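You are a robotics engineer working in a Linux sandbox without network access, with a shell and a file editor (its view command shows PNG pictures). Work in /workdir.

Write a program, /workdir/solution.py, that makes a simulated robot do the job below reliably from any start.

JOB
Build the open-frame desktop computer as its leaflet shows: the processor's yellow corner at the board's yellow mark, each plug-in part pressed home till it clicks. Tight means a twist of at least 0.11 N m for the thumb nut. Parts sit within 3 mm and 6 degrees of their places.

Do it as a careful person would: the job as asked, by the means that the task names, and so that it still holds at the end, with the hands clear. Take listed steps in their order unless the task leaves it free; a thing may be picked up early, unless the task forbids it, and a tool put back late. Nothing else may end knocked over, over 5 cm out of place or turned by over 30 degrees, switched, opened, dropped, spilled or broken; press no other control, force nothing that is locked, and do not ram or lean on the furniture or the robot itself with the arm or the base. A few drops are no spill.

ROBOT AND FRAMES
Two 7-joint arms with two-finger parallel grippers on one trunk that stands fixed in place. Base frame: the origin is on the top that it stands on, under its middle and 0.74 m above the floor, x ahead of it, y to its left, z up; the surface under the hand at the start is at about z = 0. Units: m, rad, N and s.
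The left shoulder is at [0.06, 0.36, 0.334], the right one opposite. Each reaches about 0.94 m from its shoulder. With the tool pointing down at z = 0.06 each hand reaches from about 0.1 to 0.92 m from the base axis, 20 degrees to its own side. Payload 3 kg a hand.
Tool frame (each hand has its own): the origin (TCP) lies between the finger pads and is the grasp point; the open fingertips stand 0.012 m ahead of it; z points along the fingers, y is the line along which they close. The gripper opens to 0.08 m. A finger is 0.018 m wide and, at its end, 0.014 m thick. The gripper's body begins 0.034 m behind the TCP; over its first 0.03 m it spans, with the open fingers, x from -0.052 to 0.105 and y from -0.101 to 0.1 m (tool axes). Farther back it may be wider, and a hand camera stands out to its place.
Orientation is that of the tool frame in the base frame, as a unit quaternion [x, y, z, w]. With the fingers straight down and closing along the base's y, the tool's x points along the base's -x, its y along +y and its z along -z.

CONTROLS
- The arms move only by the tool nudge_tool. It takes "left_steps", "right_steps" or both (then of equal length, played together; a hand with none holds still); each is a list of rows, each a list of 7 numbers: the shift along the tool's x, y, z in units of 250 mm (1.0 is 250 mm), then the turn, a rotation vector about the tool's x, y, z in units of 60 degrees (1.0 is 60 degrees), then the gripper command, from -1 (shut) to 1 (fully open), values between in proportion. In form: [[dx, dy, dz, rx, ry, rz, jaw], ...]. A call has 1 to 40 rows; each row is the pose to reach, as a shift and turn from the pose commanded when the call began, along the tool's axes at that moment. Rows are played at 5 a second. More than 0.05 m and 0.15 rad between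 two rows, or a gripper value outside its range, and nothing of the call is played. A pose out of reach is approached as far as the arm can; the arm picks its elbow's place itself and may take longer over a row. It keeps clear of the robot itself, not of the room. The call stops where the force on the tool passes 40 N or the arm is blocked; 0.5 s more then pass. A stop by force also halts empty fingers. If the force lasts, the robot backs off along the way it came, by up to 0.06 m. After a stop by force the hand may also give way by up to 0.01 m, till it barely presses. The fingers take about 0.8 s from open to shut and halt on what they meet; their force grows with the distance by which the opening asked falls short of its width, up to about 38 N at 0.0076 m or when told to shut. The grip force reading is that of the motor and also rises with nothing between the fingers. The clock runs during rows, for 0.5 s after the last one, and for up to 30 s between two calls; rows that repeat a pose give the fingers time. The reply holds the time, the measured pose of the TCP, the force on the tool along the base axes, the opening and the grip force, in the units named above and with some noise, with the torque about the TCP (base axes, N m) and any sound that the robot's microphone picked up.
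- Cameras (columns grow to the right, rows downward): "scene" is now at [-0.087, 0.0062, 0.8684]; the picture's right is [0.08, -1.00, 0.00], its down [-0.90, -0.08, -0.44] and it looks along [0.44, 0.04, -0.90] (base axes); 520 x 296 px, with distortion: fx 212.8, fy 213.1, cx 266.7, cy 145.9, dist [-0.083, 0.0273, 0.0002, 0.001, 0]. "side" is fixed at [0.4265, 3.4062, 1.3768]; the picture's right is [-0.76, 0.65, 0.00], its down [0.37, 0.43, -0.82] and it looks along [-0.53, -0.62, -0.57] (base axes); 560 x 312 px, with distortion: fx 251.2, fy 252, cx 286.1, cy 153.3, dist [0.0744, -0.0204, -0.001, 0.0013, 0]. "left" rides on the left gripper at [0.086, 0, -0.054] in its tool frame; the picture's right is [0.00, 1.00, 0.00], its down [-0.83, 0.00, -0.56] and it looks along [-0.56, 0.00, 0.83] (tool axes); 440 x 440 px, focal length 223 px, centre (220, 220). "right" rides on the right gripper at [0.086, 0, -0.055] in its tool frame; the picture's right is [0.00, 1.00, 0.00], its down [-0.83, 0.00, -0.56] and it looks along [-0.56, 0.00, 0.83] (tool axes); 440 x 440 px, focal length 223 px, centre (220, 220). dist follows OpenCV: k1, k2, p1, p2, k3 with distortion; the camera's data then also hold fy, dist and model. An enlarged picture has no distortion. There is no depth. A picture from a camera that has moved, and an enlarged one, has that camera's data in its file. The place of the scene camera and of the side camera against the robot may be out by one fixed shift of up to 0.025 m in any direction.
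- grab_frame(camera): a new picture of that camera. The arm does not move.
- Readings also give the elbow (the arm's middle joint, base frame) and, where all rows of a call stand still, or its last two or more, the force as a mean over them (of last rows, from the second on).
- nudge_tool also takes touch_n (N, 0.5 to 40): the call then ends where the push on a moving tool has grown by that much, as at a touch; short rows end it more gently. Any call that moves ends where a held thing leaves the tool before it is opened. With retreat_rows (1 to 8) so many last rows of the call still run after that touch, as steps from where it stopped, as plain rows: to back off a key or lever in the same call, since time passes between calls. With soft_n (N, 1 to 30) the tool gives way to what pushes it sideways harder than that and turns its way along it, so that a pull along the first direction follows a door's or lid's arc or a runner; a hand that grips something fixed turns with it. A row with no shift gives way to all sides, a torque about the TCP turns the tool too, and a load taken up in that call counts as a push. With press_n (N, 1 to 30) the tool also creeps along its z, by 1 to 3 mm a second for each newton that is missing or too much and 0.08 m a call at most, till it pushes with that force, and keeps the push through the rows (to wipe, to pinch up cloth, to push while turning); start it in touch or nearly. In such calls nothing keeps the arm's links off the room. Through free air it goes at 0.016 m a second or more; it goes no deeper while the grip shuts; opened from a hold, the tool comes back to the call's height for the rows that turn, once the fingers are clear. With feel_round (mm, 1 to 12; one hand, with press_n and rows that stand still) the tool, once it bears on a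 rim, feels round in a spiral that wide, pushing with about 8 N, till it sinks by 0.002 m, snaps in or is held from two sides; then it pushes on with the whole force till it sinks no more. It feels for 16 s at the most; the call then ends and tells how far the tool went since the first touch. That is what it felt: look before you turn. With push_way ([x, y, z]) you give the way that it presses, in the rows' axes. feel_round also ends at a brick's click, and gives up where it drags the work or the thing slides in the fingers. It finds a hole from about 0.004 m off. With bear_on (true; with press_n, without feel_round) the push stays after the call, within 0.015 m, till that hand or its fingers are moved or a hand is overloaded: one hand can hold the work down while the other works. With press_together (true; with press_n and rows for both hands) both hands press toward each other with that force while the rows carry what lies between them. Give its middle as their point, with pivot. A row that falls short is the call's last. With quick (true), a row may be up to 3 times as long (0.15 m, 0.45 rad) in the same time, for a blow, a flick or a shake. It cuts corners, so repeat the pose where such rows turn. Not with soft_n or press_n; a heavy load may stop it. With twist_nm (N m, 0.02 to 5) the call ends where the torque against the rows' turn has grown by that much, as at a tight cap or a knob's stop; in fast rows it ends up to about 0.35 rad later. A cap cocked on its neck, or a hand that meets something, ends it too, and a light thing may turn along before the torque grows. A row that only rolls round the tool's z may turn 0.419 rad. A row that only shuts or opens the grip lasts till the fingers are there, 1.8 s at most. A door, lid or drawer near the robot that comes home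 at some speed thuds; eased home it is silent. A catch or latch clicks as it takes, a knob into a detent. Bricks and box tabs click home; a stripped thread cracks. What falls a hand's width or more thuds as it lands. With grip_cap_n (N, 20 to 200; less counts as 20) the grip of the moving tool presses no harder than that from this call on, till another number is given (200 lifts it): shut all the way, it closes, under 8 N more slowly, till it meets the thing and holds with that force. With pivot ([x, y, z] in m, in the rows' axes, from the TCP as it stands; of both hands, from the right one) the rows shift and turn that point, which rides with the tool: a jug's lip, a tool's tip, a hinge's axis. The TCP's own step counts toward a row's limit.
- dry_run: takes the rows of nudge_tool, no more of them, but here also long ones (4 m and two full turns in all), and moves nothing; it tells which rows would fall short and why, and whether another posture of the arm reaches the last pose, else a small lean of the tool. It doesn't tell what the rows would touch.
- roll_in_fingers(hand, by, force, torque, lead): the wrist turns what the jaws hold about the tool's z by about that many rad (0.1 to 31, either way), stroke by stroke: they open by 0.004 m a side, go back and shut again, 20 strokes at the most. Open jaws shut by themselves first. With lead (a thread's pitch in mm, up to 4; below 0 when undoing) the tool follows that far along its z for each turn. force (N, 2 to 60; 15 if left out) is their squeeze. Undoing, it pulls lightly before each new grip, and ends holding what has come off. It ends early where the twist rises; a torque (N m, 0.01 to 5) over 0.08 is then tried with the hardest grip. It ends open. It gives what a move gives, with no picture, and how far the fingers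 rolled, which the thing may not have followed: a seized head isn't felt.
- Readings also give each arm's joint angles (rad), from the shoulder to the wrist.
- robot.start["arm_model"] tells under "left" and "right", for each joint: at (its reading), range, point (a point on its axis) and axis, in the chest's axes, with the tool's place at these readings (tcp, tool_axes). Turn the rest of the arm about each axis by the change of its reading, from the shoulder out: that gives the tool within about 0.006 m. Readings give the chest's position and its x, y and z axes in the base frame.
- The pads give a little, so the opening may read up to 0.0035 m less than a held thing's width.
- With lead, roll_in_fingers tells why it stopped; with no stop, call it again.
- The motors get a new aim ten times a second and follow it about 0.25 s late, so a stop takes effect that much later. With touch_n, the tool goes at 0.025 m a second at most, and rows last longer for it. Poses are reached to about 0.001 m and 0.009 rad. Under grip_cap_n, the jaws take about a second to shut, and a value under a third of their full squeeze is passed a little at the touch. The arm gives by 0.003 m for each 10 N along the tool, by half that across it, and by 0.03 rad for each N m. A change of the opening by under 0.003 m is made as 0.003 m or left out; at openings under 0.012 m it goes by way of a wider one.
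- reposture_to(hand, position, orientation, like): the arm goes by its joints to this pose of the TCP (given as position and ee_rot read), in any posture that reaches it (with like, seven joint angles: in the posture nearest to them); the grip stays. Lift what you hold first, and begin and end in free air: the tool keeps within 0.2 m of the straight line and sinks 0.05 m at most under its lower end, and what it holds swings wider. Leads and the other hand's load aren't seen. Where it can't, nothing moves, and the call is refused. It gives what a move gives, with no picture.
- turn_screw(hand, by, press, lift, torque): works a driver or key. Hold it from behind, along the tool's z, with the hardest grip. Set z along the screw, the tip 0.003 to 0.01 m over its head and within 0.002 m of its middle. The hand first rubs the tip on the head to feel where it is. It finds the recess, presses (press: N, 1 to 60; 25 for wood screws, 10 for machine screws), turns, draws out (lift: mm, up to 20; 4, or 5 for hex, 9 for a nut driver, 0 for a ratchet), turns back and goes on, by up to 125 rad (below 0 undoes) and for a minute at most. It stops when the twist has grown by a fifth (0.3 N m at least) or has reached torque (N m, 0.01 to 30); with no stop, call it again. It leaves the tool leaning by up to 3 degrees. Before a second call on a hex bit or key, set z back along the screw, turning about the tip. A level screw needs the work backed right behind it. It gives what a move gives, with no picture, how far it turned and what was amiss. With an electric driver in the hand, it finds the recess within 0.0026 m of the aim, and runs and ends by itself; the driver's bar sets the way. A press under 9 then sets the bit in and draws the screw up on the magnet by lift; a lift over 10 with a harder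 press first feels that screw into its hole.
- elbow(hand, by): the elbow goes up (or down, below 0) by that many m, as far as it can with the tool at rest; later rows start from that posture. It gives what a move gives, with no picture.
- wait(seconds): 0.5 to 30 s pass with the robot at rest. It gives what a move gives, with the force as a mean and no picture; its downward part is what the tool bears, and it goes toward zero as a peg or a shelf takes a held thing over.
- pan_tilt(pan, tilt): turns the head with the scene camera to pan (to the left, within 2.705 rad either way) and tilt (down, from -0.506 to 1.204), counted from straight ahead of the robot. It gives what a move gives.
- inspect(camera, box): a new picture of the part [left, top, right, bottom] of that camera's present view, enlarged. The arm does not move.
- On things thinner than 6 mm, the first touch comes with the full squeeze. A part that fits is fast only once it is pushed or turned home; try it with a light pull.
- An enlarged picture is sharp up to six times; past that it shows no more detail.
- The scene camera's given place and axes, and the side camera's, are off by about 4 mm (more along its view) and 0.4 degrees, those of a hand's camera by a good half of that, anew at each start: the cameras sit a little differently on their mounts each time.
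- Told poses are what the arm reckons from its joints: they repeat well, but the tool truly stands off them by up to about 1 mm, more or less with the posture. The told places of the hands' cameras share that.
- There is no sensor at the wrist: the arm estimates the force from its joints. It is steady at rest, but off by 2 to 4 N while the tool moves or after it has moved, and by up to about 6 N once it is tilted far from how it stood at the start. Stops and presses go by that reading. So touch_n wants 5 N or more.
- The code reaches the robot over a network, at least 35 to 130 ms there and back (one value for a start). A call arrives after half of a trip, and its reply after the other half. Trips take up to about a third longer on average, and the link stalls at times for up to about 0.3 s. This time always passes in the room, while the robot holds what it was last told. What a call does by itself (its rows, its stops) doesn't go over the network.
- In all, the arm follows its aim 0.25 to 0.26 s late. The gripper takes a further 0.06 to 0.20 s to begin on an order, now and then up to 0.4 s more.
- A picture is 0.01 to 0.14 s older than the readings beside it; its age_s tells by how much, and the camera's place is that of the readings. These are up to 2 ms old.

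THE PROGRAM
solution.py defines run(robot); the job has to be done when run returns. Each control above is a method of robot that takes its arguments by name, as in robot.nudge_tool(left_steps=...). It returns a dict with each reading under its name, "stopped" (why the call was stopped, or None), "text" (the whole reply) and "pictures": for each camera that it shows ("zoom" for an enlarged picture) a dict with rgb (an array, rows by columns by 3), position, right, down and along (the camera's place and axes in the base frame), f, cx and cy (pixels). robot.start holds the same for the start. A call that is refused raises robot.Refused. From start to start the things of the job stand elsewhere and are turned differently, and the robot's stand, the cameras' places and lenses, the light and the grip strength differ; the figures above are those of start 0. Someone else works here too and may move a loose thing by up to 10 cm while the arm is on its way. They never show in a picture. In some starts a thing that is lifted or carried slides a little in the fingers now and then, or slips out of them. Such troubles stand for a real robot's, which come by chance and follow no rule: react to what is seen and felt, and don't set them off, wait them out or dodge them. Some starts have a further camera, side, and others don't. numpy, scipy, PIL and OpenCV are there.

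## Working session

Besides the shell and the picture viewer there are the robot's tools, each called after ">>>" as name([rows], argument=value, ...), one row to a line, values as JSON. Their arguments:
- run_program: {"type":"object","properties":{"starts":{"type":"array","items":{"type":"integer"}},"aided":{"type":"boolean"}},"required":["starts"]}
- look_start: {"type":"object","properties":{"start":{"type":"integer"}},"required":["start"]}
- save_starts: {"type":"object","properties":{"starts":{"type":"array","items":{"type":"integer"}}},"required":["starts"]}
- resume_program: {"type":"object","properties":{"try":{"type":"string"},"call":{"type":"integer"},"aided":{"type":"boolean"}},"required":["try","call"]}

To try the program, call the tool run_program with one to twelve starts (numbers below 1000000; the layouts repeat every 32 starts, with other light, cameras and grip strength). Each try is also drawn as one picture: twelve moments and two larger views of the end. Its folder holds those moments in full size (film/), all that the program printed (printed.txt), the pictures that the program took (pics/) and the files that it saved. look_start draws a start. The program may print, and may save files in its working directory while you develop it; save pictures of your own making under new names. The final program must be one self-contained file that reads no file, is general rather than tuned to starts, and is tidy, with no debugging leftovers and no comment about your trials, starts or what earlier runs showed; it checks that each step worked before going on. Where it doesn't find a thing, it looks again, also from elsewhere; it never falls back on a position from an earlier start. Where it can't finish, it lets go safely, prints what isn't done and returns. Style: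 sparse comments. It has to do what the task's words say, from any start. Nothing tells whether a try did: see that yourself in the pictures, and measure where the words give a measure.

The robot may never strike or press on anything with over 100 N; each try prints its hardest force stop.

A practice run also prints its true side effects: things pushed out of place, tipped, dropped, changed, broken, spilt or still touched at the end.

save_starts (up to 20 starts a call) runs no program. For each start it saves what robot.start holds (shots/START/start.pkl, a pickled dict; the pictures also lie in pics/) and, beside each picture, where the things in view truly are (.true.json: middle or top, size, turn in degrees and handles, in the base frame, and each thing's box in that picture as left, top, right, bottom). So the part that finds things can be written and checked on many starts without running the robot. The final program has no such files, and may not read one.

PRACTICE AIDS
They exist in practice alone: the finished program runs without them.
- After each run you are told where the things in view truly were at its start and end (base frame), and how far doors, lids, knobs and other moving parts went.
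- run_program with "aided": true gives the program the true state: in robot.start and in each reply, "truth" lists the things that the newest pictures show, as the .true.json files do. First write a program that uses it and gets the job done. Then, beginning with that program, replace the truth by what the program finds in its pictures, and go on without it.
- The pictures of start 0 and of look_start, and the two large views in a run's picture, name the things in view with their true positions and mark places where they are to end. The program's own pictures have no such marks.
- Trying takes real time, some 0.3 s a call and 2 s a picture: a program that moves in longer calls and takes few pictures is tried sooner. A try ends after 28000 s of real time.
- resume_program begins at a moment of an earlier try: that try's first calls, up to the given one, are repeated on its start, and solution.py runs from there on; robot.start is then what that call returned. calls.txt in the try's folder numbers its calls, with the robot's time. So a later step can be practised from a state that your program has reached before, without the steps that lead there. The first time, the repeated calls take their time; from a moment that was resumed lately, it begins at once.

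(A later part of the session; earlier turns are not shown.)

```bash
cd /workdir; ls runs/059_start215 | head; cat runs/059_start215/printed.txt | tail -30; ls runs/059_start215/pics | tail -60; tail -40 runs/059_start215/calls.txt
```

```text
calls.txt
film
film.png
pics
printed.txt
solution.py
Stopped: the wireless card was not found.
Not done: placing the wireless card, placing the heat sink, placing the fan, placing the memory module, placing the memory module, placing the power button, placing the power module, placing the graphics card.
713_zoom.json
713_zoom.png
723_zoom.json
723_zoom.png
747_zoom.json
747_zoom.png
750_zoom.json
750_zoom.png
753_zoom.json
753_zoom.png
756_zoom.json
756_zoom.png
760_zoom.json
760_zoom.png
763_zoom.json
763_zoom.png
766_zoom.json
766_zoom.png
835_zoom.json
835_zoom.png
839_zoom.json
839_zoom.png
856_zoom.json
856_zoom.png
860_zoom.json
860_zoom.png
898_zoom.json
898_zoom.png
902_zoom.json
902_zoom.png
909_zoom.json
909_zoom.png
914_zoom.json
914_zoom.png
916_zoom.json
916_zoom.png
940_zoom.json
940_zoom.png
943_zoom.json
943_zoom.png
946_zoom.json
946_zoom.png
951_zoom.json
951_zoom.png
955_zoom.json
955_zoom.png
962_zoom.json
962_zoom.png
966_zoom.json
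966_zoom.png
968_zoom.json
968_zoom.png
972_zoom.json
972_zoom.png
974_zoom.json
974_zoom.png
976_zoom.json
976_zoom.png
986_zoom.json
986_zoom.png
1986 3385.1 s reposture_to
1987 3386.3 s wait
1988 3386.4 s inspect
1989 3387.8 s reposture_to
1990 3389.0 s wait
1991 3389.2 s inspect
1992 3390.6 s reposture_to
1993 3391.8 s wait
1994 3391.9 s inspect
1995 3393.2 s reposture_to
1996 3394.3 s wait
1997 3394.5 s inspect
1998 3395.9 s reposture_to
1999 3397.1 s wait
2000 3397.2 s inspect
2001 3398.6 s reposture_to
2002 3399.8 s wait
2003 3399.9 s inspect
2004 3401.3 s reposture_to
2005 3402.5 s wait
2006 3402.6 s inspect
2007 3404.8 s reposture_to
2008 3405.9 s wait
2009 3406.0 s inspect
2010 3407.4 s reposture_to
2011 3408.6 s wait
2012 3408.7 s inspect
2013 3417.1 s reposture_to
2014 3418.3 s wait
2015 3418.4 s inspect
2016 3420.2 s reposture_to
2017 3421.4 s reposture_to
2018 3422.6 s wait
2019 3422.7 s inspect
2020 3423.8 s reposture_to
2021 3425.0 s reposture_to
2022 3426.2 s wait
2023 3426.3 s inspect
2024 3430.9 s reposture_to
2025 3432.8 s reposture_to
```

```bash
cd /workdir; wc -l dev/p*.py solution.py; cat dev/p5_bench.py
```

```text
    83 dev/p0_base.py
   323 dev/p1_fit.py
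   169 dev/p2_find.py
   146 dev/p2_parts.py
   161 dev/p2_stray.py
   210 dev/p3_arm.py
   298 dev/p4_hand.py
   282 dev/p5_bench.py
   337 dev/p6_grip.py
   859 dev/p7_job.py
    16 dev/plot.py
  2805 solution.py
  5689 total
# ---------------------------------------------------------------- what is where

# How many there are of each loose part, and the score with which one usually shows.
LOOSE = {CARD: (1, 0.8), FAN: (1, 0.9), DRIVE: (1, 1.0), PAD: (1, 1.1), PROCESSOR: (1, 1.05), SINK: (1, 0.95),
         BUTTON: (1, 0.8), NUT: (4, 1.15), SPACER: (4, 1.15)}


class Thing:
    """A part at a pose; it rides with the thing or arm that it is `on`. Once it is home, `fitted` is its seat."""

    def __init__(self, part, T, on=None):
        self.part, self.local, self.on = part, T, on
        self.fitted, self.doubtful, self.origin = None, False, T

    @property
    def T(self):
        return self.local if self.on is None else self.on.T @ self.local

    @property
    def middle(self):
        return apply(self.T, self.part.shape.middle)

    @property
    def points(self):
        return apply(self.T, self.part.shape.points)

    def put(self, T, on):
        self.local, self.on = rigid(T if on is None else inv(on.T) @ T), on


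class Bench:
    def __init__(self, robot):
        self.robot, self.things, self.room, self.clicks, self.sweeps = robot, [], [], 0, 0
        self.refused, self.barren = [], []  # tool poses that came to nothing; places where a part only seemed to be
        self.arms = [Arm(robot, side, self) for side in ('left', 'right')]
        self.arms[0].other, self.arms[1].other = self.arms[::-1]
        self.bounds = np.array([(-120.0, -760.0), (760.0, 760.0)])
        self.frame = self.board = self.holder = self.popped = None
        self.footing = self.add(FOOTING, pose())

    def add(self, part, T, on=None):
        self.things.append(Thing(part, T, on))
        return self.things[-1]

    def all(self, part):
        return [thing for thing in self.things if thing.part is part]

    def standing(self, *but):
        return [(thing.part.shape, thing.T) for thing in self.things
                if thing not in but and not isinstance(thing.on, Arm)]

    def walls(self):
        return [(Shape([box(*np.outer(half, (-1, 1)).ravel(), 'any')], 1e4), T) for T, half in self.room]

    def boxes(self):
        return [(T @ pose(*shape.middle), shape.half) for shape, T in self.standing()
                if shape not in (LEAFLET.shape, FOOTING.shape)]

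    def dress(self, views, *but):
        """Tells the views what stands in them, leaving out what is to be looked for."""
        for view in views:
            moving = [pair for key, pair in view.moving.items() if key not in but]
            view.others = self.standing(*but, *view.moving) + moving
        return views

    def laden(self, base, views, loose=False):
        """The shape of a thing with the fitted, or also the loose, parts on it. The views then leave these out."""
        riders = [thing for thing in self.things if thing.on is base and (thing.fitted or loose)]
        self.dress(views, base, *riders)
        return Shape(base.part.shape.solids + [s.moved(t.local) for t in riders for s in t.part.shape.solids], 1.5)

    def use(self, arm):
        if not arm.other.held:
            arm.other.park()

    # ---- the first look round

    def head_view(self, frame):
        picture = self.robot.inspect(camera='scene', box=frame)['pictures']['zoom']
        return View(picture, camera_pose(picture))

    def overview(self):
        """The head camera gives the walls and the three big things."""
        self.room = [(pose(1200, 0, 0), np.array([560, 2000, 2000])), (pose(0, -1020, 0), np.array([2000, 500, 2000]))]
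        for arm in self.arms:
            arm.calibrate()
        for pan, tilt in (0, 1.05), (0.12, 0.95), (-0.12, 1.15):
            self.robot.pan_tilt(pan=pan, tilt=tilt)
            close, wide = self.head_view([105, 70, 415, 246]), self.head_view([40, 0, 480, 250])
            found = {part: self.big_thing(part, close) for part in (FRAME, BOARD, STOCKED)}
            leaflet = search(LEAFLET.shape, [pose(540, 0, 0, rz=-90)], [wide], grid((160, 260, 0), 6),
                             (8, 8, 15, 0.5, 0.5, 1), 'any', 6)
            log('overview', [(p.name, round(s, 2), show(T)) for p, (s, T) in found.items()], leaflet.score, show(leaflet.T))  #dbg
            if min(score for score, _ in found.values()) > 0.35 and leaflet.score > 0.45:
                break
        else:
            raise Trouble('the frame, the board, the card holder or the leaflet was not found')
        wide.others = [(LEAFLET.shape, leaflet.T)]
        mat = search(MAT.shape, [shifted(leaflet.T, 180)], [wide], grid((60, 60, 0), 6),
                     (8, 8, 15, 0.1, 0.1, 0.5), 'any', 6)
        self.frame, self.board = self.add(FRAME, found[FRAME][1]), self.add(BOARD, found[BOARD][1])
        self.holder = self.add(HOLDER, found[STOCKED][1])
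        for part, T in IN_HOLDER:
            self.add(part, T, self.holder)
        self.leaflet = self.add(LEAFLET, pose(*leaflet.T[:2, 3], rz=-90))
        self.mat = pose(*mat.T[:2, 3])
        self.furnish()

    def big_thing(self, part, view):
        sight = Sight(view)
        T = TopView(sight, 5, self.bounds).matches(part, pose(), 1)[0][1]
        T[2, 3] = BOARD_ON_STAND if part is BOARD else 0
        fits = [refine(part.shape, T @ pose(rz=turn), [view], (8, 8, 0.1, 0.1, 0.1, 3), 'table', reach=(6, 4, 3, 2))
                for turn in (0, 90, 180, 270)]
        return max(((fit.score + 0.5 * sight.painted(part.shape, fit.T)[0], fit.T) for fit in fits),
                   key=lambda pair: pair[0])

    def furnish(self):
        """The walls stand behind the leaflet and along the mat's right edge; the bench's far left is taken."""
        foot, y = self.leaflet.T[0, 3], self.mat[1, 3]
        self.room = [(pose(foot + 675, 0, 0), np.array([500, 2000, 2000])),
                     (pose(0, y - 1122, 0), np.array([2000, 500, 2000])),
                     (pose(0, y + 1120, 0), np.array([2000, 500, 200])),
                     (pose(*self.leaflet.T[:2, 3], ry=27) @ pose(60, 0, 148), np.array([62, 212, 152]))]
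        self.bounds = np.array([(-60, y - 630), (foot + 180, y + 610)])

    def shift_all(self, x, y):
        for thing in self.frame, self.board, self.holder, self.leaflet:
            thing.put(shifted(thing.T, x, y), None)
        self.mat = shifted(self.mat, x, y)
        self.furnish()

    def sweep(self):
        """Pictures from above that cover the bench, each time from other places."""
        (x0, y0), (x1, y1) = self.bounds
        views, phase, self.sweeps = [], self.sweeps, self.sweeps + 1
        for arm in self.arms:
            self.use(arm)
            side = np.sign(arm.home[1, 3])
            rows = [y for y in np.linspace(y0 + 150, y1 - 150, 5 + phase % 2) if y * side > 0]
            for k, y in enumerate(sorted(rows, key=abs)):
                for x in np.linspace(x0 + 170, x1 - 230, 2 + phase % 2)[::1 if k % 2 else -1]:
                    for pull in 0.4, 0.6, 0.8:
                        eye = (x + pull * (340 - x), y + pull * (250 * side - y), 470 - 40 * (phase % 3))
                        if arm.go(hand_looking(eye, (x, y, 0), 25 * (phase % 3 and (-1) ** phase))):
                            views.append(arm.look(2.0))
                            break
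        return views

    def look_down(self, place, height=430.0, span=200.0, turn=0.0, aside=(0, 0)):
        """A picture from above that takes in `span` round the place."""
        stretch = {arm: abs(norm(arm.chain.points[0, :2] - place[:2]) - 400) for arm in self.arms}
        for arm in sorted(self.arms, key=lambda arm: (bool(arm.held), stretch[arm])):
            self.use(arm)
            for pull in 0.1, 0.35, 0.6, 0.85:
                eye = np.r_[(1 - pull) * place[:2] + pull * np.array([340, 0.55 * arm.home[1, 3]]) + aside, height]
                if arm.go(hand_looking(eye, place, turn)):
                    return [arm.look(np.clip(0.98 * norm(eye - place) / span, 1, 6))]
        return []

    def survey(self):
        views = self.dress(self.look_down(self.frame.middle), self.frame)
        fit = search(FRAME.shape, [self.frame.T], views, grid((39, 39, 0), 3), (5, 5, 0.1, 0.05, 0.05, 2), 'table', 3)
        if fit.score > 0.4:
            self.shift_all(*(fit.T[:2, 3] - self.frame.T[:2, 3]))
        views = self.sweep()
        for thing in self.frame, self.board, self.holder:
            shape = self.laden(thing, views, loose=True)
            fit = search(shape, [thing.T], views, grid((15, 15, 0), 3), (5, 5, 0.1, 0.05, 0.05, 2), 'table', 3)
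            log('survey', thing.part.name, round(fit.score, 2), show(fit.T), show(thing.T))  #dbg
            thing.put(fit.T, None)
        self.add(REST, shifted(self.board.T, z=-self.board.T[2, 3]))
        leads = {part: [] for part in LOOSE}
        for phase, share in enumerate((0.82, 0.78, 0.66)):
            if self.missing():
                self.gather(self.sweep() if phase else views, leads, share)
        for _, T in sorted((lead for lead in leads[PAD] if lead[0] > 0.45), key=lambda lead: -lead[0]):
            if PAD in self.missing() and any(gap(T, cover.T)[0] < 35 for cover in self.all(PROCESSOR)):
                self.add(PAD, T)
                log('found covered block', _, show(T))  #dbg
        for pad, processor in zip(self.all(PAD), self.all(PROCESSOR)):
            if PAD.shape.distance(apply(inv(pad.T), [(*processor.middle[:2], 7)]))[0] < 6:
                processor.put(shifted(processor.T, z=14 - processor.T[2, 3]), None)

    def missing(self):
        return [part for part, (count, _) in LOOSE.items() if len(self.all(part)) < count]

    def gather(self, views, leads, share):
        """Adds the loose parts that show with that share of their usual score, the big ones first."""
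        for view in self.dress(views):
            top = TopView(Sight(view), 2, self.bounds)
            for part in self.missing():
                leads[part] += spot(top, part, part.rests)
        for part in self.missing():
            for score, T in sorted(leads[part], key=lambda lead: -lead[0]):
                middle = apply(T, part.shape.middle)
                if score > share * LOOSE[part][1] and part in self.missing() and self.vacant(part, middle):
                    self.add(part, T)
                    log('found', part.name, round(score, 2), show(T))  #dbg

    def vacant(self, part, middle):
        for thing in self.things:
            if thing.part.body is not None and thing.part is not BOARD and {thing.part, part} != {PAD, PROCESSOR}:
                above = apply(inv(thing.T), (*middle[:2], thing.middle[2]))
                if (np.abs(above - thing.part.shape.middle) < thing.part.shape.half + 3).all():
                    return False
        return not self.on_leaflet(middle)

    def on_leaflet(self, place):
        return place[0] > self.leaflet.T[0, 3] - 2 and abs(place[1] - self.leaflet.T[1, 3]) < 212

    # ---- looking again

    def look_round(self, place, span):
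        height = place[2] + np.clip(1.5 * span, 230, 430)
        asides = [0.4 * height * pose(rz=turn)[:2, 0] for turn in (60, 180, 300)]
        return self.dress([view for aside in asides for view in self.look_down(place, height, span, 0, aside)])

    def likely(self, part, T):
        middle = apply(T, part.shape.middle)
        on_robot = FOOTING.shape.distance(middle[None])[0] < 0.8 * part.shape.half.min() + 8 * (part is BUTTON)
        off_bench = (np.abs(middle[:2] - self.bounds.mean(0)) > np.ptp(self.bounds, axis=0) / 2 + 10).any()
        if off_bench or self.on_leaflet(middle) or on_robot and part in DRAB:
            return 0.0
        return 0.8 ** (on_robot + sum(norm(middle - place) < 20 for place in self.barren))

    def leads(self, relief, views, part):
        """The few likeliest poses of a missing part: by its outline if it has little colour, and by its paints."""
        found, traces = [], [Trace(view, part) for view in views]
        if part in DRAB or part is PROCESSOR:
            for top in (TopView(Sight(view), 2.5, self.bounds) for view in views):
                found += [(2 * score - 1, T) for score, T in spot(top, part, ANY_WAY)]
        found += [settle(relief, traces, part, place, part.radius / 2 + 8, 400)[0]
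                  for place in traces_on(relief, traces, part)]
        found = [(score * self.likely(part, T) ** 3, T) for score, T in found]
        found.sort(key=lambda lead: -lead[0])
        log('leads', part.name, *[np.r_[10 * score, apply(T, part.shape.middle), tilt_of(T)] for score, T in found[:6]])  #dbg
        return [T for score, T in found if score > max(0.1, 0.4 * found[0][0])]

    def seek(self, part, place=None, hints=()):
        """Looks for a missing part: at the poses `hints`, round the place where it was last, then everywhere."""
        relief, tried, leads = Relief(self.standing(), self.bounds), [], list(hints)
        for look in range(0 if place is not None else 3, 6):
            if look:
                views = self.look_round(np.r_[place[:2], 20], 50 + 120 * look) if look < 3 else self.dress(self.sweep())
                dump('seek', self.robot, views, part.shape, pose(), pose())  #dbg
                leads = self.leads(relief, views, part)
            middles, count = [apply(T, part.shape.middle) for T in leads], len(tried)
            for middle in middles:
                if len(tried) < count + 3 and all(norm(middle - other) > 15 for _, _, other in tried):
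                    views = self.look_round(middle, part.radius + 55)
                    guesses = [T for T, other in zip(leads, middles) if norm(middle - other) < 25][:4]
                    score, T = pin_down(relief, views, part, middle, guesses)
                    tried.append((score and score * self.likely(part, T), T, middle if look else middle + 99))
                    dump('pin', self.robot, views, part.shape, np.array(guesses), tried[-1][1])  #dbg
                    if tried[-1][0] > 0.8:
                        break
            score, T, _ = max(tried, key=lambda option: option[0], default=(0, None, None))
            if score > 0.8 - 0.15 * min(look, 1) - 0.03 * look:
                log('FOUND', part.name, score, show(T), apply(T, part.shape.middle))  #dbg
                thing = self.add(part, T @ overturned(part) if part.turns == 0 and T[2, 2] < 0 else T)
                thing.doubtful = score < 0.9
                return thing
        raise Trouble(f'the {part.name} was not found')

    def find_base(self, base):
        """Looks for the frame, the board or the holder when it is not where it was; tells how far it has moved."""
        for arm in self.arms:
            arm.park()
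        for turn in 0, 50, -50:
            views = self.look_down(base.middle, 430, 260, turn)
            shape = self.laden(base, views, loose=True)
            guesses = [turned(base.T, base.middle, rz=angle) for angle in range(-30, 31, 3)]
            fit = search(shape, guesses, views, grid((112, 112, 0), 4), (5, 5, 0.1, 0, 0, 2), 'table', 4)
            log('find base', fit.score, show(fit.T))  #dbg
            if fit.score > 0.3:
                moved = sum(gap(base.T, fit.T))
                base.put(fit.T, base.on)
                return moved
        raise Trouble(f'the {base.part.name} was not found')
```

```bash
cd /workdir; cat dev/p7_job.py
```

```text
# ---------------------------------------------------------------- the job

# Where else to try, along and across the hand, when a part rests on the rim of its seat.
ASIDE = [(0, 0), (1.3, 0), (-1.3, 0), (0, 1.2), (0, -1.2), (2.6, 0), (-2.6, 0), (0, 2.4), (0, -2.4)]
# Where the hand may stand, likewise, for a first look at a thing or a seat.
LOOKOUTS = [(-60, 0), (-35, 40), (-35, -40), (0, 50), (0, -50), (45, 0), (0, 0)]


def leaning(thing, angle, heading):
    """The thing's pose tipped by that angle, its lowest point staying level."""
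    axis = pose(rz=heading)[:3, 1]
    T = pose(*thing.middle) @ twist(np.r_[0, 0, 0, angle * axis]) @ pose(*-thing.middle) @ thing.T
    return shifted(T, z=thing.points[:, 2].min() - apply(T, thing.part.shape.points)[:, 2].min())


def by_mark(T, views):
    """The processor's pose T, turned by quarters so that its mark lies in the corner that shows yellow."""
    def yellowness(S):
        tones = []
        for view in views:
            uv = view.project(apply(S, [(-12.5, -12.5, 4.5), (-9, -12.5, 4.5), (-12.5, -9, 4.5), (-10.5, -10.5, 4.5)]))
            _, _, normal, which = view.cast(uv, [(PROCESSOR.shape, T)] + view.others)
            tones += list(view.sample(uv)[view.inside(uv) & (which == 0) & (normal @ T[:3, 2] > 0.9), 2])
        return np.median(tones or [0.7]) + 0.15 * (S is T)
    return max([T] + [T @ turn for turn in QUARTERS], key=yellowness)


class Stroke:
    """One turn of the hand round a nut, from the roll `low` to `high`."""

    def __init__(self, board, tool, hold, low, high):
        self.board, self.low, self.high, self.span = board, low, high, high - low
        self.hold = hold  #dbg
        self.worth = min(self.span, 54) - max(0, 40 - self.span) - 1.5 * abs(hold[0]) - abs(hold[1]) / 1.5
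        angles = np.linspace(low, high, int(self.span / (8.4 if any(hold) else 23.5)) + 2)
        self.on_board = [inv(board.T) @ tool @ pose(rz=angle) @ nut_hold(*hold) for angle in angles]

    @property
    def poses(self):
        return [self.board.T @ T for T in self.on_board]

    def begin(self, arm):
        """Goes to the first pose; the stroke is cut short while that is out of reach."""
        while not arm.move(self.poses[0]) and 'out of reach' in arm.text and len(self.on_board) > 2:
            self.span -= self.span / (len(self.on_board) - 1)
            del self.on_board[0]
            log('CUT', self.span)  #dbg

    def turn(self, arm, sink=0.0, **options):
        """Grips, turns while it sinks by `sink`, lets go and turns back; tells whether the turn got to its end."""
        arm.move(shifted(self.poses[0], z=0.4 * sink))
        arm.open_to(0)
        heights = sink * np.linspace(0.4, -0.6, len(self.poses))
        arrived = arm.move(*[shifted(T, z=z) for T, z in zip(self.poses, heights)][1:], **options)
        arm.open_to(NUT_OPENING)
        arm.move(*(T for T in self.poses[-2::-1] if gap(T, self.poses[0])[1] <= gap(arm.aim, self.poses[0])[1]))
        return arrived

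    def repeat(self, arm, angle):
        """Turns by at least that angle, and tells by how much."""
        done = 0.0
        while done < angle:
            rows = [(T, 0) for T in self.poses + self.poses[-1:]]
            rows += [(T, NUT_OPENING) for T in self.poses[::-1] + self.poses[:1]]
            count = 40 // len(rows)
            if not (near(arm.aim, self.poses[0], 10, 8) and arm.play(rows * count)):
                arm.open_to(NUT_OPENING)
                self.begin(arm)
            done += count * self.span
        return done


class Job:
    def __init__(self, robot):
        self.robot, self.bench, self.seats, self.undone, self.mended = robot, Bench(robot), [], [], []
        self.at_hand, self.missing, self.fell, self.moves = None, None, False, 0

    def list_seats(self):
        frame, board = self.bench.frame, self.bench.board
        self.seats = [
            *(Seat(SPACER, frame, (x, y, 12), 26) for x, y in STUDS), Seat(BOARD, frame, (0, 0, BOARD_ON_FRAME), 12.2),
            *(Seat(NUT, board, (x, y, 0), 9.2) for x, y in STUDS),
            Seat(DRIVE, board, (-14, -47, 3), 4.3, 2.8), Seat(PROCESSOR, board, (-10, 12, 3), 2.9, 3.2),
            Seat(STICK, board, (4, 73, 2.5), 9.5), Seat(WIRELESS, board, (-36, 73, 1.5), 5.5),
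            Seat(SINK, board, (-10, 12, 7.3), 7), Seat(FAN, board, (-10, 12, 41.8), 5.6),
            Seat(MEMORY, board, (35, 4, 2), 5.4, 3.8), Seat(MEMORY, board, (56, 4, 2), 5.4, 3.8),
            Seat(BUTTON, board, (76, -46, 1.5), 7.5), Seat(POWER, board, (77, 4, 2), 10),
            Seat(CARD, board, (-11, -71, 2.5), 9)]

    def build(self):
        while self.seats:
            self.fill(self.seats[0])
            checkpoint(self, len(self.seats) - 1, self.seats.pop(0))  #dbg
            self.mind_catches()  #dbg
            continue  #dbg
            del self.seats[0]
            self.mind_catches()

    def fill(self, seat):
        bench, troubles = self.bench, 0
        bench.refused, bench.barren, self.moves = [], [], 0
        if seat.part is PAD:
            self.at_hand = bench.all(PAD)[0]
            self.write_off(seat)
        for _ in range(14):
            try:
                self.recover()
                loose = [thing for thing in bench.all(seat.part) if not thing.fitted]
                self.at_hand = thing = min(loose, key=lambda t: gap(t.T, seat.T)[0]) if loose else bench.seek(seat.part)
                if self.fell_in(thing, seat) or self.set_in(self.take(thing, seat), seat):
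                    return self.note_fitted(thing, seat)
            except Lost:
                self.write_off(seat)
            except (Trouble, self.robot.Refused):
                log('TROUBLE', traceback.format_exc()[-300:].split('\n')[-2])  #dbg
                troubles += 1
                if troubles > 2:
                    raise
                bench.refused = []
                if not any(arm.held for arm in bench.arms):
                    self.write_off(seat)
        raise Trouble(f'the {seat.part.name} would not go in')

    def write_off(self, seat):
        """Forgets where the part at hand is, and notes where to look for it."""
        lost = self.at_hand
        if lost in self.bench.things and not lost.fitted:
            log('LOST', lost.part.name, show(lost.T))  #dbg
            self.bench.things.remove(lost)
            hints, self.fell = [lost.T], isinstance(lost.on, Arm)
            if self.fell:
                print(f'The {lost.part.name} slipped out of the fingers; looking for it.')
                hints = [T for T in (lost.origin, seat.T) if norm((lost.T - T)[:2, 3]) < 12 and T[2, 3] > 6]
            elif lost.doubtful:
                self.bench.barren.append(lost.middle)
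            self.missing = lost.part, lost.middle, hints

    def recover(self):
        for arm in self.bench.arms:
            if arm.held:
                self.put_down(arm)
        if self.missing:
            for arm in self.bench.arms:
                arm.rise()
            found, self.missing = self.bench.seek(*self.missing), None
            if self.fell and found.part.radius > 35:
                self.mind_block(found)

    def mind_block(self, fallen):
        """A part that fell near the processor's block may have knocked it away; that is seen to at the end."""
        for pad in self.bench.all(PAD):
            if gap(pad.T, fallen.T)[0] < fallen.part.radius + 100 and self.seats[-1].part is not PAD:
                self.seats.append(Seat(PAD, self.bench.footing, (*pad.T[:2, 3], 0, 0, 0, yaw_of(pad.T)), 0))

    def mind_catches(self):
        """If a catch was heard to let go, the fitted part that was nearest the hand is fitted once more."""
        bench = self.bench
        caught = [thing for thing in bench.things if thing.fitted and thing.fitted.clicks]
        if bench.clicks < len(caught) and bench.popped is not None:
            thing = min(caught, key=lambda other: other.part.shape.distance(apply(inv(other.T), [bench.popped]))[0])
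            seat, thing.fitted, self.at_hand = thing.fitted, None, thing
            log('POPPED', thing.part.name)  #dbg
            if seat in self.mended:
                self.undone.append(f'pressing the {thing.part.name} home')
            else:
                self.mended.append(seat)
                self.seats.insert(0, seat)
                self.write_off(seat)

    def note_fitted(self, thing, seat):
        thing.put(seat.T, seat.base)
        thing.fitted = seat
        if seat.part is BOARD:
            thing.put(thing.T, None)
            self.bench.board = thing
            self.bench.frame.put(self.bench.frame.T, thing)
            for other in self.seats:
                if other.base.part is BOARD:
                    other.base = thing

    def fell_in(self, thing, seat):
        """A part that has dropped into its seat needs no more than a press."""
        clicks = self.bench.clicks
        if thing.part is PAD:
            thing.put(min((thing.T @ turn for turn in [pose(), *PAD.rivals]), key=lambda T: gap(T, seat.T)[1]), None)
            return near(thing.T, seat.T, 30, 20)
        if thing.part is SPACER and abs(thing.T[2, 2]) > 0.98:
            if norm(thing.middle - apply(seat.T, SPACER.shape.middle)) < 4:
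                return True
        for T in equals(seat.part, seat.T) if thing.part is not NUT else ():
            off = untwist(inv(T) @ thing.T)
            if np.abs(off[:2]).max() < 1.6 and off[2] < seat.mouth - 0.8 and norm(off[3:]) < 4:
                seat.local = inv(seat.base.T) @ T
                thing.put(T, None)
                if seat.clicks:
                    self.press(thing)
                return self.bench.clicks > clicks or not seat.clicks
        return False

    # ---- looking closely

    def viewpoint(self, arm, tool, height, offsets=LOOKOUTS):
        """Goes to a place above and beside the pose that is `height` short of the tool's."""
        self.bench.use(arm)
        q = arm.posture(tool, arm.space(hands=False), False)[1]
        if q is None:
            return False
        space, options = arm.space(), []
        for k, (x, y) in enumerate(offsets):
            free, above, angles = arm.lifted(tool @ pose(x, y, -height), q, space, 20, -tool[:3, 2])
            if not arm.chain.line(angles, tool @ pose(z=(inv(tool) @ above)[2, 3])):
                free = -np.inf
            options.append((min(free, 15) - k / 2, above, angles))
            if free > 14:
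                break
        free, above, q = max(options, key=lambda option: option[0])
        return np.isfinite(free) and arm.go(above, q)

    def come_near(self, arm, goal):
        return arm.glide(goal @ pose(z=min(0.0, (inv(goal) @ arm.aim)[2, 3])), goal)

    def locate(self, thing, views, reach, leans=(), spins=1):
        """Corrects the pose of a part from pictures; it may have tipped by any of `leans`."""
        part, shape, middle = thing.part, thing.part.shape, thing.middle
        self.bench.dress(views, thing)
        spin = 0 if part.turns == 0 and abs(thing.T[2, 2]) > 0.9 else min(4.0, 150 / part.radius)
        axes, shifts = pose(*middle), grid((reach, reach, 1.5), 1.5)

        def best(poses, loose):
            guesses = [turned(T, middle, rz=a) for T in poses for a in np.unique(spin * np.arange(-spins, spins + 1))]
            free = (3, 3, 3, 4, 4, spin) if loose else (3, 3, 1, 0.3, 0.3, spin)
            return search(shape, guesses, views, shifts, free, 'table', 1.5, axes, 3 + 3 * loose)

        askew = np.abs(thing.T[2, :3]).max() < 0.999 and (part.turns or abs(thing.T[2, 2]) > 0.04)
        fit = best([thing.T], askew)
        if leans and fit.score < 0.75:
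            tipped = best([leaning(thing, angle, heading) for angle in leans for heading in range(0, 360, 45)], True)
            log('  tipped', tipped.score, show(tipped.T), 'plain', fit.score)  #dbg
            fit = tipped if tipped.score > fit.score + 0.1 else fit
        if part is PROCESSOR and not isinstance(thing.on, Arm):
            fit.T = by_mark(fit.T, views)
        if part is BUTTON and thing.on is None:
            fits = [fit] + [refine(shape, fit.T @ turn, views, (3, 3, 1, 0.3, 0.3, 2), 'table', axes)
                            for turn in part.rivals if abs((fit.T @ turn - fit.T)[2, 2]) < 0.5]
            log('  rivals', [(round(f.score, 2), round(off_colour(shape, f.T, views), 2)) for f in fits])  #dbg
            fit = max(fits,
                      key=lambda option: option.score - off_colour(shape, option.T, views) + 0.02 * (option is fit))
        log('locate', part.name, fit.score, round(off_colour(shape, fit.T, views), 2), show(fit.T), 'moved', untwist(inv(axes) @ fit.T @ inv(thing.T) @ axes))  #dbg
        dump('loc', self.robot, views, shape, thing.T, fit.T)  #dbg
        if fit.score > 0.35:
            thing.put(fit.T, thing.on)
        return fit.score > 0.35

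    def regard(self, arm):
        """Corrects the pose of the held part, which may have slid down or swung in the fingers."""
        thing = arm.held
        views = self.bench.dress([arm.frame_on(np.vstack([thing.points, thing.points + 6 * DOWN]), 5)], thing)
        shape, T, long = thing.part.shape, thing.T, thing.part.radius > 35
        tilt = min(0.5, (thing.part.radius / 60) ** 2)
        fit = refine(shape, T, views, (0.6, 0.4, 0.3, tilt, tilt, tilt), 'any', arm.T)
        down = unit(DOWN - DOWN @ arm.T[:3, 1] * arm.T[:3, 1])
        slides, lead = np.outer(np.arange(-1, max(1.0, self.depth(arm)), 0.5), down), 0.1
        small = range(-8, 9, 2) if long else [0], slides, (0.4, 0.4, 2, tilt, 2 if long else tilt, tilt)
        large = range(-42, 43, 3), grid((12, 0, 12), 1) @ arm.T[:3, :3].T, (2, 0.4, 2, tilt, 3, tilt)
        for swings, shifts, free in small, large:
            guesses = [arm.T @ pose(ry=angle) @ thing.local for angle in swings]
            slid = search(shape, guesses, views, shifts, free, 'any', 1, arm.T, 6)
            log('regard', thing.part.name, fit.score, untwist(inv(arm.T) @ fit.T @ inv(thing.local))[[0, 1, 2, 4]], slid.score, untwist(inv(arm.T) @ slid.T @ inv(thing.local))[[0, 1, 2, 4]], 'SLID' * int(slid.score > fit.score + lead))  #dbg
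            fit = slid if slid.score > fit.score + lead else fit
            if fit.score > 0.5:
                break
            lead = 0.25 if fit.score > 0.35 else 0.1
        dump('held', self.robot, views, shape, T, fit.T)  #dbg
        if fit.score < 0.28:
            self.put_down(arm)
        thing.put(by_mark(fit.T, views) if thing.part is PROCESSOR else fit.T, arm)

    def depth(self, arm):
        """How far the fingertips reach past the held part's near face."""
        part, local = arm.held.part, arm.held.local
        line = apply(inv(local), [(x, 0, z) for z in np.arange(-22, 12, 0.5) for x in (-7, 0, 7)])
        within = ((line > part.body[:, 0]) & (line < part.body[:, 1])).all(1)
        return 34 - within.argmax() // 3 * 0.5 if within.any() else 0.0

    # ---- taking

    def plan(self, thing, seat, attempt):
< truncated lines 288-574 >
...ase, arm.other.space(), []
        target = apply(seat.T, (0, 0, seat.mouth + 15))
        stances = (290, 170), (250, 130), (360, 220)
        for side, aside, (far, high) in itertools.product((90, -90), (0, -25, 25), stances):
            heading = yaw_of(arm.T) + side + aside
            tool = hand_down(*apply(pose(*target, rz=heading), (far - 86, 0, high - 54)), heading + 180, -8)
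            cost, q = other.posture(tool, space, True, False)
            options.append((cost + abs(aside) / 25, tool, q))
        cost, tool, q = min(options, key=lambda option: option[0])
        log('side look', cost, show(tool))  #dbg
        if q is None or not other.go(tool, q):
            return
        other.open_to(80)
        views = [other.frame_on(np.vstack([thing.points, target - (0, 0, 30)]), 30)]
        fit = search(self.bench.laden(base, views), [base.T], views, grid((4, 4, 0), 1), (2, 2, 1, 0, 0, 0.5),
                     'table', 1, pose(*target))
        dump('sideb', self.robot, views, base.part.shape, base.T, fit.T)  #dbg
        log('  base', fit.score, (fit.T @ seat.local - seat.T)[:3, 3])  #dbg
        if fit.score > 0.25:
            views[0].T = base.T @ inv(fit.T) @ views[0].T
            guesses = [arm.T @ pose(ry=angle) @ thing.local for angle in range(-6, 7, 2)]
            shifts, free = grid((5, 0, 5), 1) @ arm.T[:3, :3].T, (2, 0.05, 2, 0.05, 2, 0.05)
            fit = search(thing.part.shape, guesses, self.bench.dress(views, thing), shifts, free, 'any', 1, arm.T)
            dump('side', self.robot, views, thing.part.shape, thing.T, fit.T)  #dbg
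            log('  part', fit.score, untwist(inv(arm.T) @ fit.T @ inv(thing.local))[[0, 1, 2, 4]])  #dbg
            if fit.score > 0.4:
                thing.put(fit.T, arm)

    def find_stud(self, arm, seat):
        tip = shifted(seat.T, z=seat.mouth - 9.2)
        views = self.bench.dress([arm.frame_on(apply(tip, STUD.shape.points), 8)], self.bench.frame)
        fit = search(STUD.shape, [tip], views, grid((2, 2, 0), 0.25), (1, 1, 0, 0, 0, 0), 'any', 0.25)
        log('stud', fit.score, (fit.T - tip)[:2, 3])  #dbg
        dump('stud', self.robot, views, STUD.shape, tip, fit.T)  #dbg
        if fit.score > 0.45:
            seat.local = seat.local @ inv(tip) @ fit.T
        return fit.score > 0.45

    def tool_at(self, arm, seat, rise):
        return shifted(seat.T, z=rise) @ inv(arm.held.local)

    def height(self, arm, seat):
        return arm.held.T[2, 3] - seat.T[2, 3]

    def set_in(self, arm, seat):
        """Sets the held part in and lets it go; tells whether it is home."""
        thing, clicks = arm.held, self.bench.clicks
        if seat.part is PAD:
            self.lay(arm, seat.T @ arm.grip.T)
            self.put_down(arm)
        for attempt in range(4):
            rise = self.align(arm, seat, attempt > 0)
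            if self.lower(arm, seat, rise, attempt > 1):
                break
        else:
            self.put_down(arm)
        if seat.part is NUT:
            return self.screw_down(arm, seat)
        self.ease(arm, 2.0 * seat.clicks)
        arm.open_to(loosened(arm.width + 1))
        thing.put(seat.T, seat.base)
        arm.move(shifted(arm.aim, z=30), step=8)
        arm.rise()
        if self.bench.clicks > clicks:
            return True
        if (rise or seat.part is PROCESSOR) and not self.sits(arm, thing, seat):
            return False
        if seat.clicks:
            thing.put(seat.T, seat.base)
            self.press(thing)
        return self.bench.clicks > clicks or not seat.clicks

    def lower(self, arm, seat, rise, firm):
        """Lowers the held part to `rise` above its seat, or into it; feels about if it rests on the rim."""
        clicks, width, long = self.bench.clicks, arm.width, seat.part.radius > 38
        arm.move(self.tool_at(arm, seat, seat.mouth + 8), step=8)
        for x, y in ASIDE:
            if abs(y) > 2 and seat.part in (MEMORY, CARD):  # these could go down beside their narrow sockets
                break

            def at(height):
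                return self.tool_at(arm, seat, height) @ pose(x, y)
            clear = arm.move(at(seat.mouth + 3), step=4, touch_n=10)
            rest, level, hard = arm.force[2], arm.moment, False
            trim = arm.aim @ inv(arm.T) if clear else pose()
            log('above', x, y, untwist(inv(seat.T) @ arm.held.T), 'cmd', untwist(inv(seat.T) @ at(0) @ arm.held.local)[:2])  #dbg
            if not arm.balked:
                arm.move(trim @ at(seat.mouth + 2), trim @ at(rise or -3.5), step=2, touch_n=7)
            arm.check_hold(width - 2)
            if arm.balked and self.height(arm, seat) > seat.mouth - 2.5:
                self.bench.refused.append((arm, at(0)))
                break
            log('lowered', x, y, untwist(inv(seat.T) @ arm.held.T), arm.force[2] - rest)  #dbg
            if rise:
                if self.height(arm, seat) < max(rise + 1.2, seat.mouth - 0.8):
                    return True
            elif not seat.clicks:
                if self.height(arm, seat) < (6.8 if seat.part is NUT else 3.5):
                    return True
            else:
                self.push(arm, rest, 12, clicks, level)
                inside = self.height(arm, seat) < seat.mouth - 2.5
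                hard = firm or self.height(arm, seat) < seat.mouth - 2
                if hard:
                    self.push(arm, rest, 24 if inside and long else 32, clicks)
                log('pushed', untwist(inv(seat.T) @ arm.held.T)[:3])  #dbg
                if self.bench.clicks > clicks or inside and long:
                    return True
            if hard and self.holds_fast(arm, at(seat.mouth + 4), clicks):
                return True
            arm.move(at(seat.mouth + 4), step=4)
            if hard:
                break
        arm.move(self.tool_at(arm, seat, seat.mouth + 20), step=8)
        return False

    def holds_fast(self, arm, above, clicks):
        """Draws a pushed part back up with a light pull; if it clicks or resists, the hand goes down again."""
        self.ease(arm)
        down = arm.aim
        if arm.move(above, step=2, touch_n=9) and self.bench.clicks == clicks:
            return False
        log('HOLDS FAST', arm.force)  #dbg
        arm.move(down, step=2, touch_n=15)
        return True

    def push(self, arm, rest, most, clicks, level=None, floor=0.0):
        """Pushes down by steps till it clicks, the force is `most` over `rest` or the moment has left `level`."""
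        for _ in range(20):
            log('push', arm.T[2, 3], arm.force[2] - rest, 0 if level is None else (arm.moment - level) @ arm.T[:3, 1])  #dbg
            lopsided = level is not None and abs((arm.moment - level) @ arm.T[:3, 1]) > 0.42
            ended = self.bench.clicks > clicks or arm.force[2] - rest > most or lopsided or arm.T[2, 3] < floor
            if ended or not arm.move(shifted(arm.aim, z=-1.5), step=1):
                break

    def ease(self, arm, short=0.0):
        """Takes the push off the hand, all but `short` of the way that the arm has given."""
        arm.move(shifted(arm.aim, z=max(0.0, arm.T[2, 3] - arm.aim[2, 3] - short)))

    def sits(self, arm, thing, seat):
        """Looks from above whether a part that was let go lies within its seat."""
        arm.open_to(max(arm.jaw, 50))
        if not self.viewpoint(arm, arm.aim @ pose(z=(inv(arm.aim) @ thing.T)[2, 3] - thing.part.body[2, 1]), 30):
            return True
        views = [arm.frame_on(thing.points, 20)]
        self.find_seat(seat, views)
        if not self.locate(thing, views, 4.5):
            raise Lost
        off = untwist(inv(seat.T) @ thing.T)
        log('sits', off)  #dbg
        return np.abs(off[:2]).max() < (4 if seat.clicks else 1.3) and abs(off[5]) < 3

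    def press(self, thing):
        """Presses on the part's top with shut fingers."""
        planner = Planner(self.bench, thing)
        top = apply(thing.T, (0, 0, thing.part.body[2, 1] + 12))
        tools = [hand_down(*top, yaw_of(thing.T) + yaw) for yaw in range(0, 360, 90)]
        options = [(tightness(room_for(tool, 0, planner.things)), None, tool) for tool in tools]
        (_, _, tool), arm = min(((planner.easiest(arm, options), arm) for arm in self.bench.arms),
                                key=lambda pair: pair[0][0] + 0.002 * gap(pair[1].T, thing.T)[0])
        if tool is not None and self.viewpoint(arm, tool, 25):
            arm.open_to(0)
            self.come_near(arm, shifted(tool, z=25))
            arm.move(shifted(tool, z=10), step=8)
            rest, clicks = arm.force[2], self.bench.clicks
            arm.move(shifted(tool, z=-3), step=2, touch_n=6)
            self.push(arm, rest, 33, clicks, floor=tool[2, 3] - 4)
            log('pressed', arm.T[2, 3] - tool[2, 3], self.bench.clicks - clicks)  #dbg
            arm.move(shifted(tool, z=25), step=8)
            arm.rise()

    # ---- the thumb nuts

    def strokes_for(self, arm, tool, nut):
        """The longest stroke, and where that is short, also those that begin first and end last. In a short stroke the
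        fingers may slip on the nut's flats before it is tight."""
        planner, space, options = Planner(self.bench, nut), arm.space(), []
        least = min(0.0, space.clearance(arm.q, False)[0] - 3)

        def limit(way, lean):
            reached, q, angles = 0, arm.q, way * np.arange(15)
            for angle, T in zip(angles, arm.reachable([tool @ pose(rz=a) @ nut_hold(0, lean) for a in angles])):
                (q,), (solved,) = arm.chain.solve(T, [q], rounds=8)
                if not solved or space.clearance(q, False)[0] < least:
                    break
                reached = angle
            return reached

        for lean in 0, -12, 12, -20, 20:
            limits = limit(-4, lean), limit(4, lean)
            for aside, start in itertools.product((0, -2, 2, -3, 3, -4, 4), (0, -6, 6)):
                low, high = np.clip(start + planner.arc(tool @ pose(rz=start), (aside, lean)), *limits)
                if high - low >= 10 and abs(aside - lean / 12) <= 4:
                    options.append(Stroke(self.bench.board, tool, (aside, lean), low, high))
            best = max(options, key=lambda stroke: stroke.worth, default=Stroke(self.bench.board, tool, (0, 0), -5, 5))
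            if best.span > 40:
                break
        log('arc', [(s.hold, s.low, s.span) for s in [best] + ([min(options, key=lambda s: s.low - s.worth / 99), max(options, key=lambda s: s.high + s.worth / 99)] if options else [])], limits, show(tool))  #dbg
        if best.span > 44 or not options:
            return [best]
        first = min(options, key=lambda stroke: stroke.low - stroke.worth / 99)
        return [best, first, max(options, key=lambda stroke: stroke.high + stroke.worth / 99)]

    def screw_down(self, arm, seat):
        """Turns the nut by strokes until it resists and comes down no farther; tells whether its thread took.
        A nut that slides right down the stud is the wrong way up."""
        nut, squeeze, tool = arm.held, arm.squeeze, self.tool_at(arm, seat, 0)
        stroke, *others = self.strokes_for(arm, screwing(arm.aim, seat), nut)
        self.ease(arm)
        arm.open_to(NUT_OPENING)
        nut.put(shifted(seat.T, z=4.3), seat.base)
        stroke.begin(arm)
        first, down, turned_by = self.nut_height(arm, nut, seat), 0.0, 0.0
        if first < seat.T[2, 3] + 2:
            log('NUT UPSIDE DOWN', first - seat.T[2, 3])  #dbg
            nut.put(seat.T @ overturned(NUT), seat.base)
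            turned_by = np.inf
        while down < 3.2 and turned_by < (3600 if down > 0.7 else 1200):
            if turned_by == 0 or down < 0.3 and turned_by > 400:
                for _ in range(int(200 / stroke.span) + 1):
                    stroke.turn(arm, 1.2)
            turned_by += stroke.repeat(arm, 150)
            down = first - self.nut_height(arm, nut, seat)
            log('strokes', turned_by, down)  #dbg
        if down > 0.7 and not any(self.tighten(arm, nut, seat, stroke, squeeze, k > 0) for k in range(4)):
            self.undone.append('tightening a thumb nut')
        if down <= 0.7 and np.isfinite(turned_by):
            self.bench.refused.append((arm, tool))
        for other in 2 * others:
            other.turn(arm)
        log('nut end', first - self.nut_height(arm, nut, seat), first - seat.T[2, 3], 'N', squeeze, 't', self.robot.t)  #dbg
        arm.move(shifted(arm.aim, z=35), step=8)
        arm.rise()
        return down > 0.7

    def tighten(self, arm, nut, seat, stroke, squeeze, again):
        """Turns until the nut resists, then on with the fingers slipping; tells whether it stood fast meanwhile."""
        stops = []
        while len(stops) * stroke.span < 700 and sum(stops[-5:]) < 3:
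            stops.append(not stroke.turn(arm, twist_nm=0.007 * squeeze))
        before = self.nut_height(arm, nut, seat)
        stroke.repeat(arm, 400)
        sunk = before - self.nut_height(arm, nut, seat)
        log('tighten', ''.join('.X'[s] for s in stops), sunk)  #dbg
        return abs(sunk) < 0.35 and (again or sum(stops[-5:]) >= 3)

    def nut_height(self, arm, nut, seat):
        """The frame may slide under the strokes, so the hand follows the nut, or the board if the nut shows badly."""
        for again in False, True:
            views, upright = self.bench.dress([arm.frame_on(nut.points, 10)], nut), screwing(arm.T, seat)
            fit = search(NUT.shape, [nut.T], views, grid((0, 1, 5), 0.5) @ upright[:3, :3].T,
                         (0.1, 1, 2, 0, 0, 0), 'any', 0.5, upright)
            log('  nut seen', fit.score, (fit.T - nut.T)[:3, 3])  #dbg
            if fit.score > 0.55:
                seat.base.put(shifted(seat.base.T, *(fit.T - nut.T)[:2, 3] / 2), None)
            if fit.score > 0.55 or again:
                return fit.T[2, 3]
            local = inv(seat.T) @ arm.aim
            arm.move(shifted(arm.aim, z=30), step=8)
            self.find_seat(seat, [arm.frame_on(nut.points, 45)])
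            arm.move(shifted(seat.T @ local, z=30), seat.T @ local, step=4, touch_n=7)

    def withdraw(self):
        for arm in self.bench.arms:
            if arm.held:
                with contextlib.suppress(Lost, Trouble, self.robot.Refused):
                    self.put_down(arm)
                if arm.held and arm.width < 0.7:
                    self.bench.things.remove(arm.held)
        for arm in self.bench.arms:
            with contextlib.suppress(Lost, Trouble, self.robot.Refused):
                arm.park()


def run(robot):
    job = Job(robot)
    try:
        job.bench.overview()
        job.bench.survey()
        job.list_seats()
        job.build()
    except Exception as trouble:
        print(f'Stopped: {trouble}.')
        job.undone += [f'placing the {seat.part.name}' for seat in job.seats] or ['every step']
    job.withdraw()
    print(f'Not done: {", ".join(job.undone)}.' if job.undone else 'The computer is built.')
```

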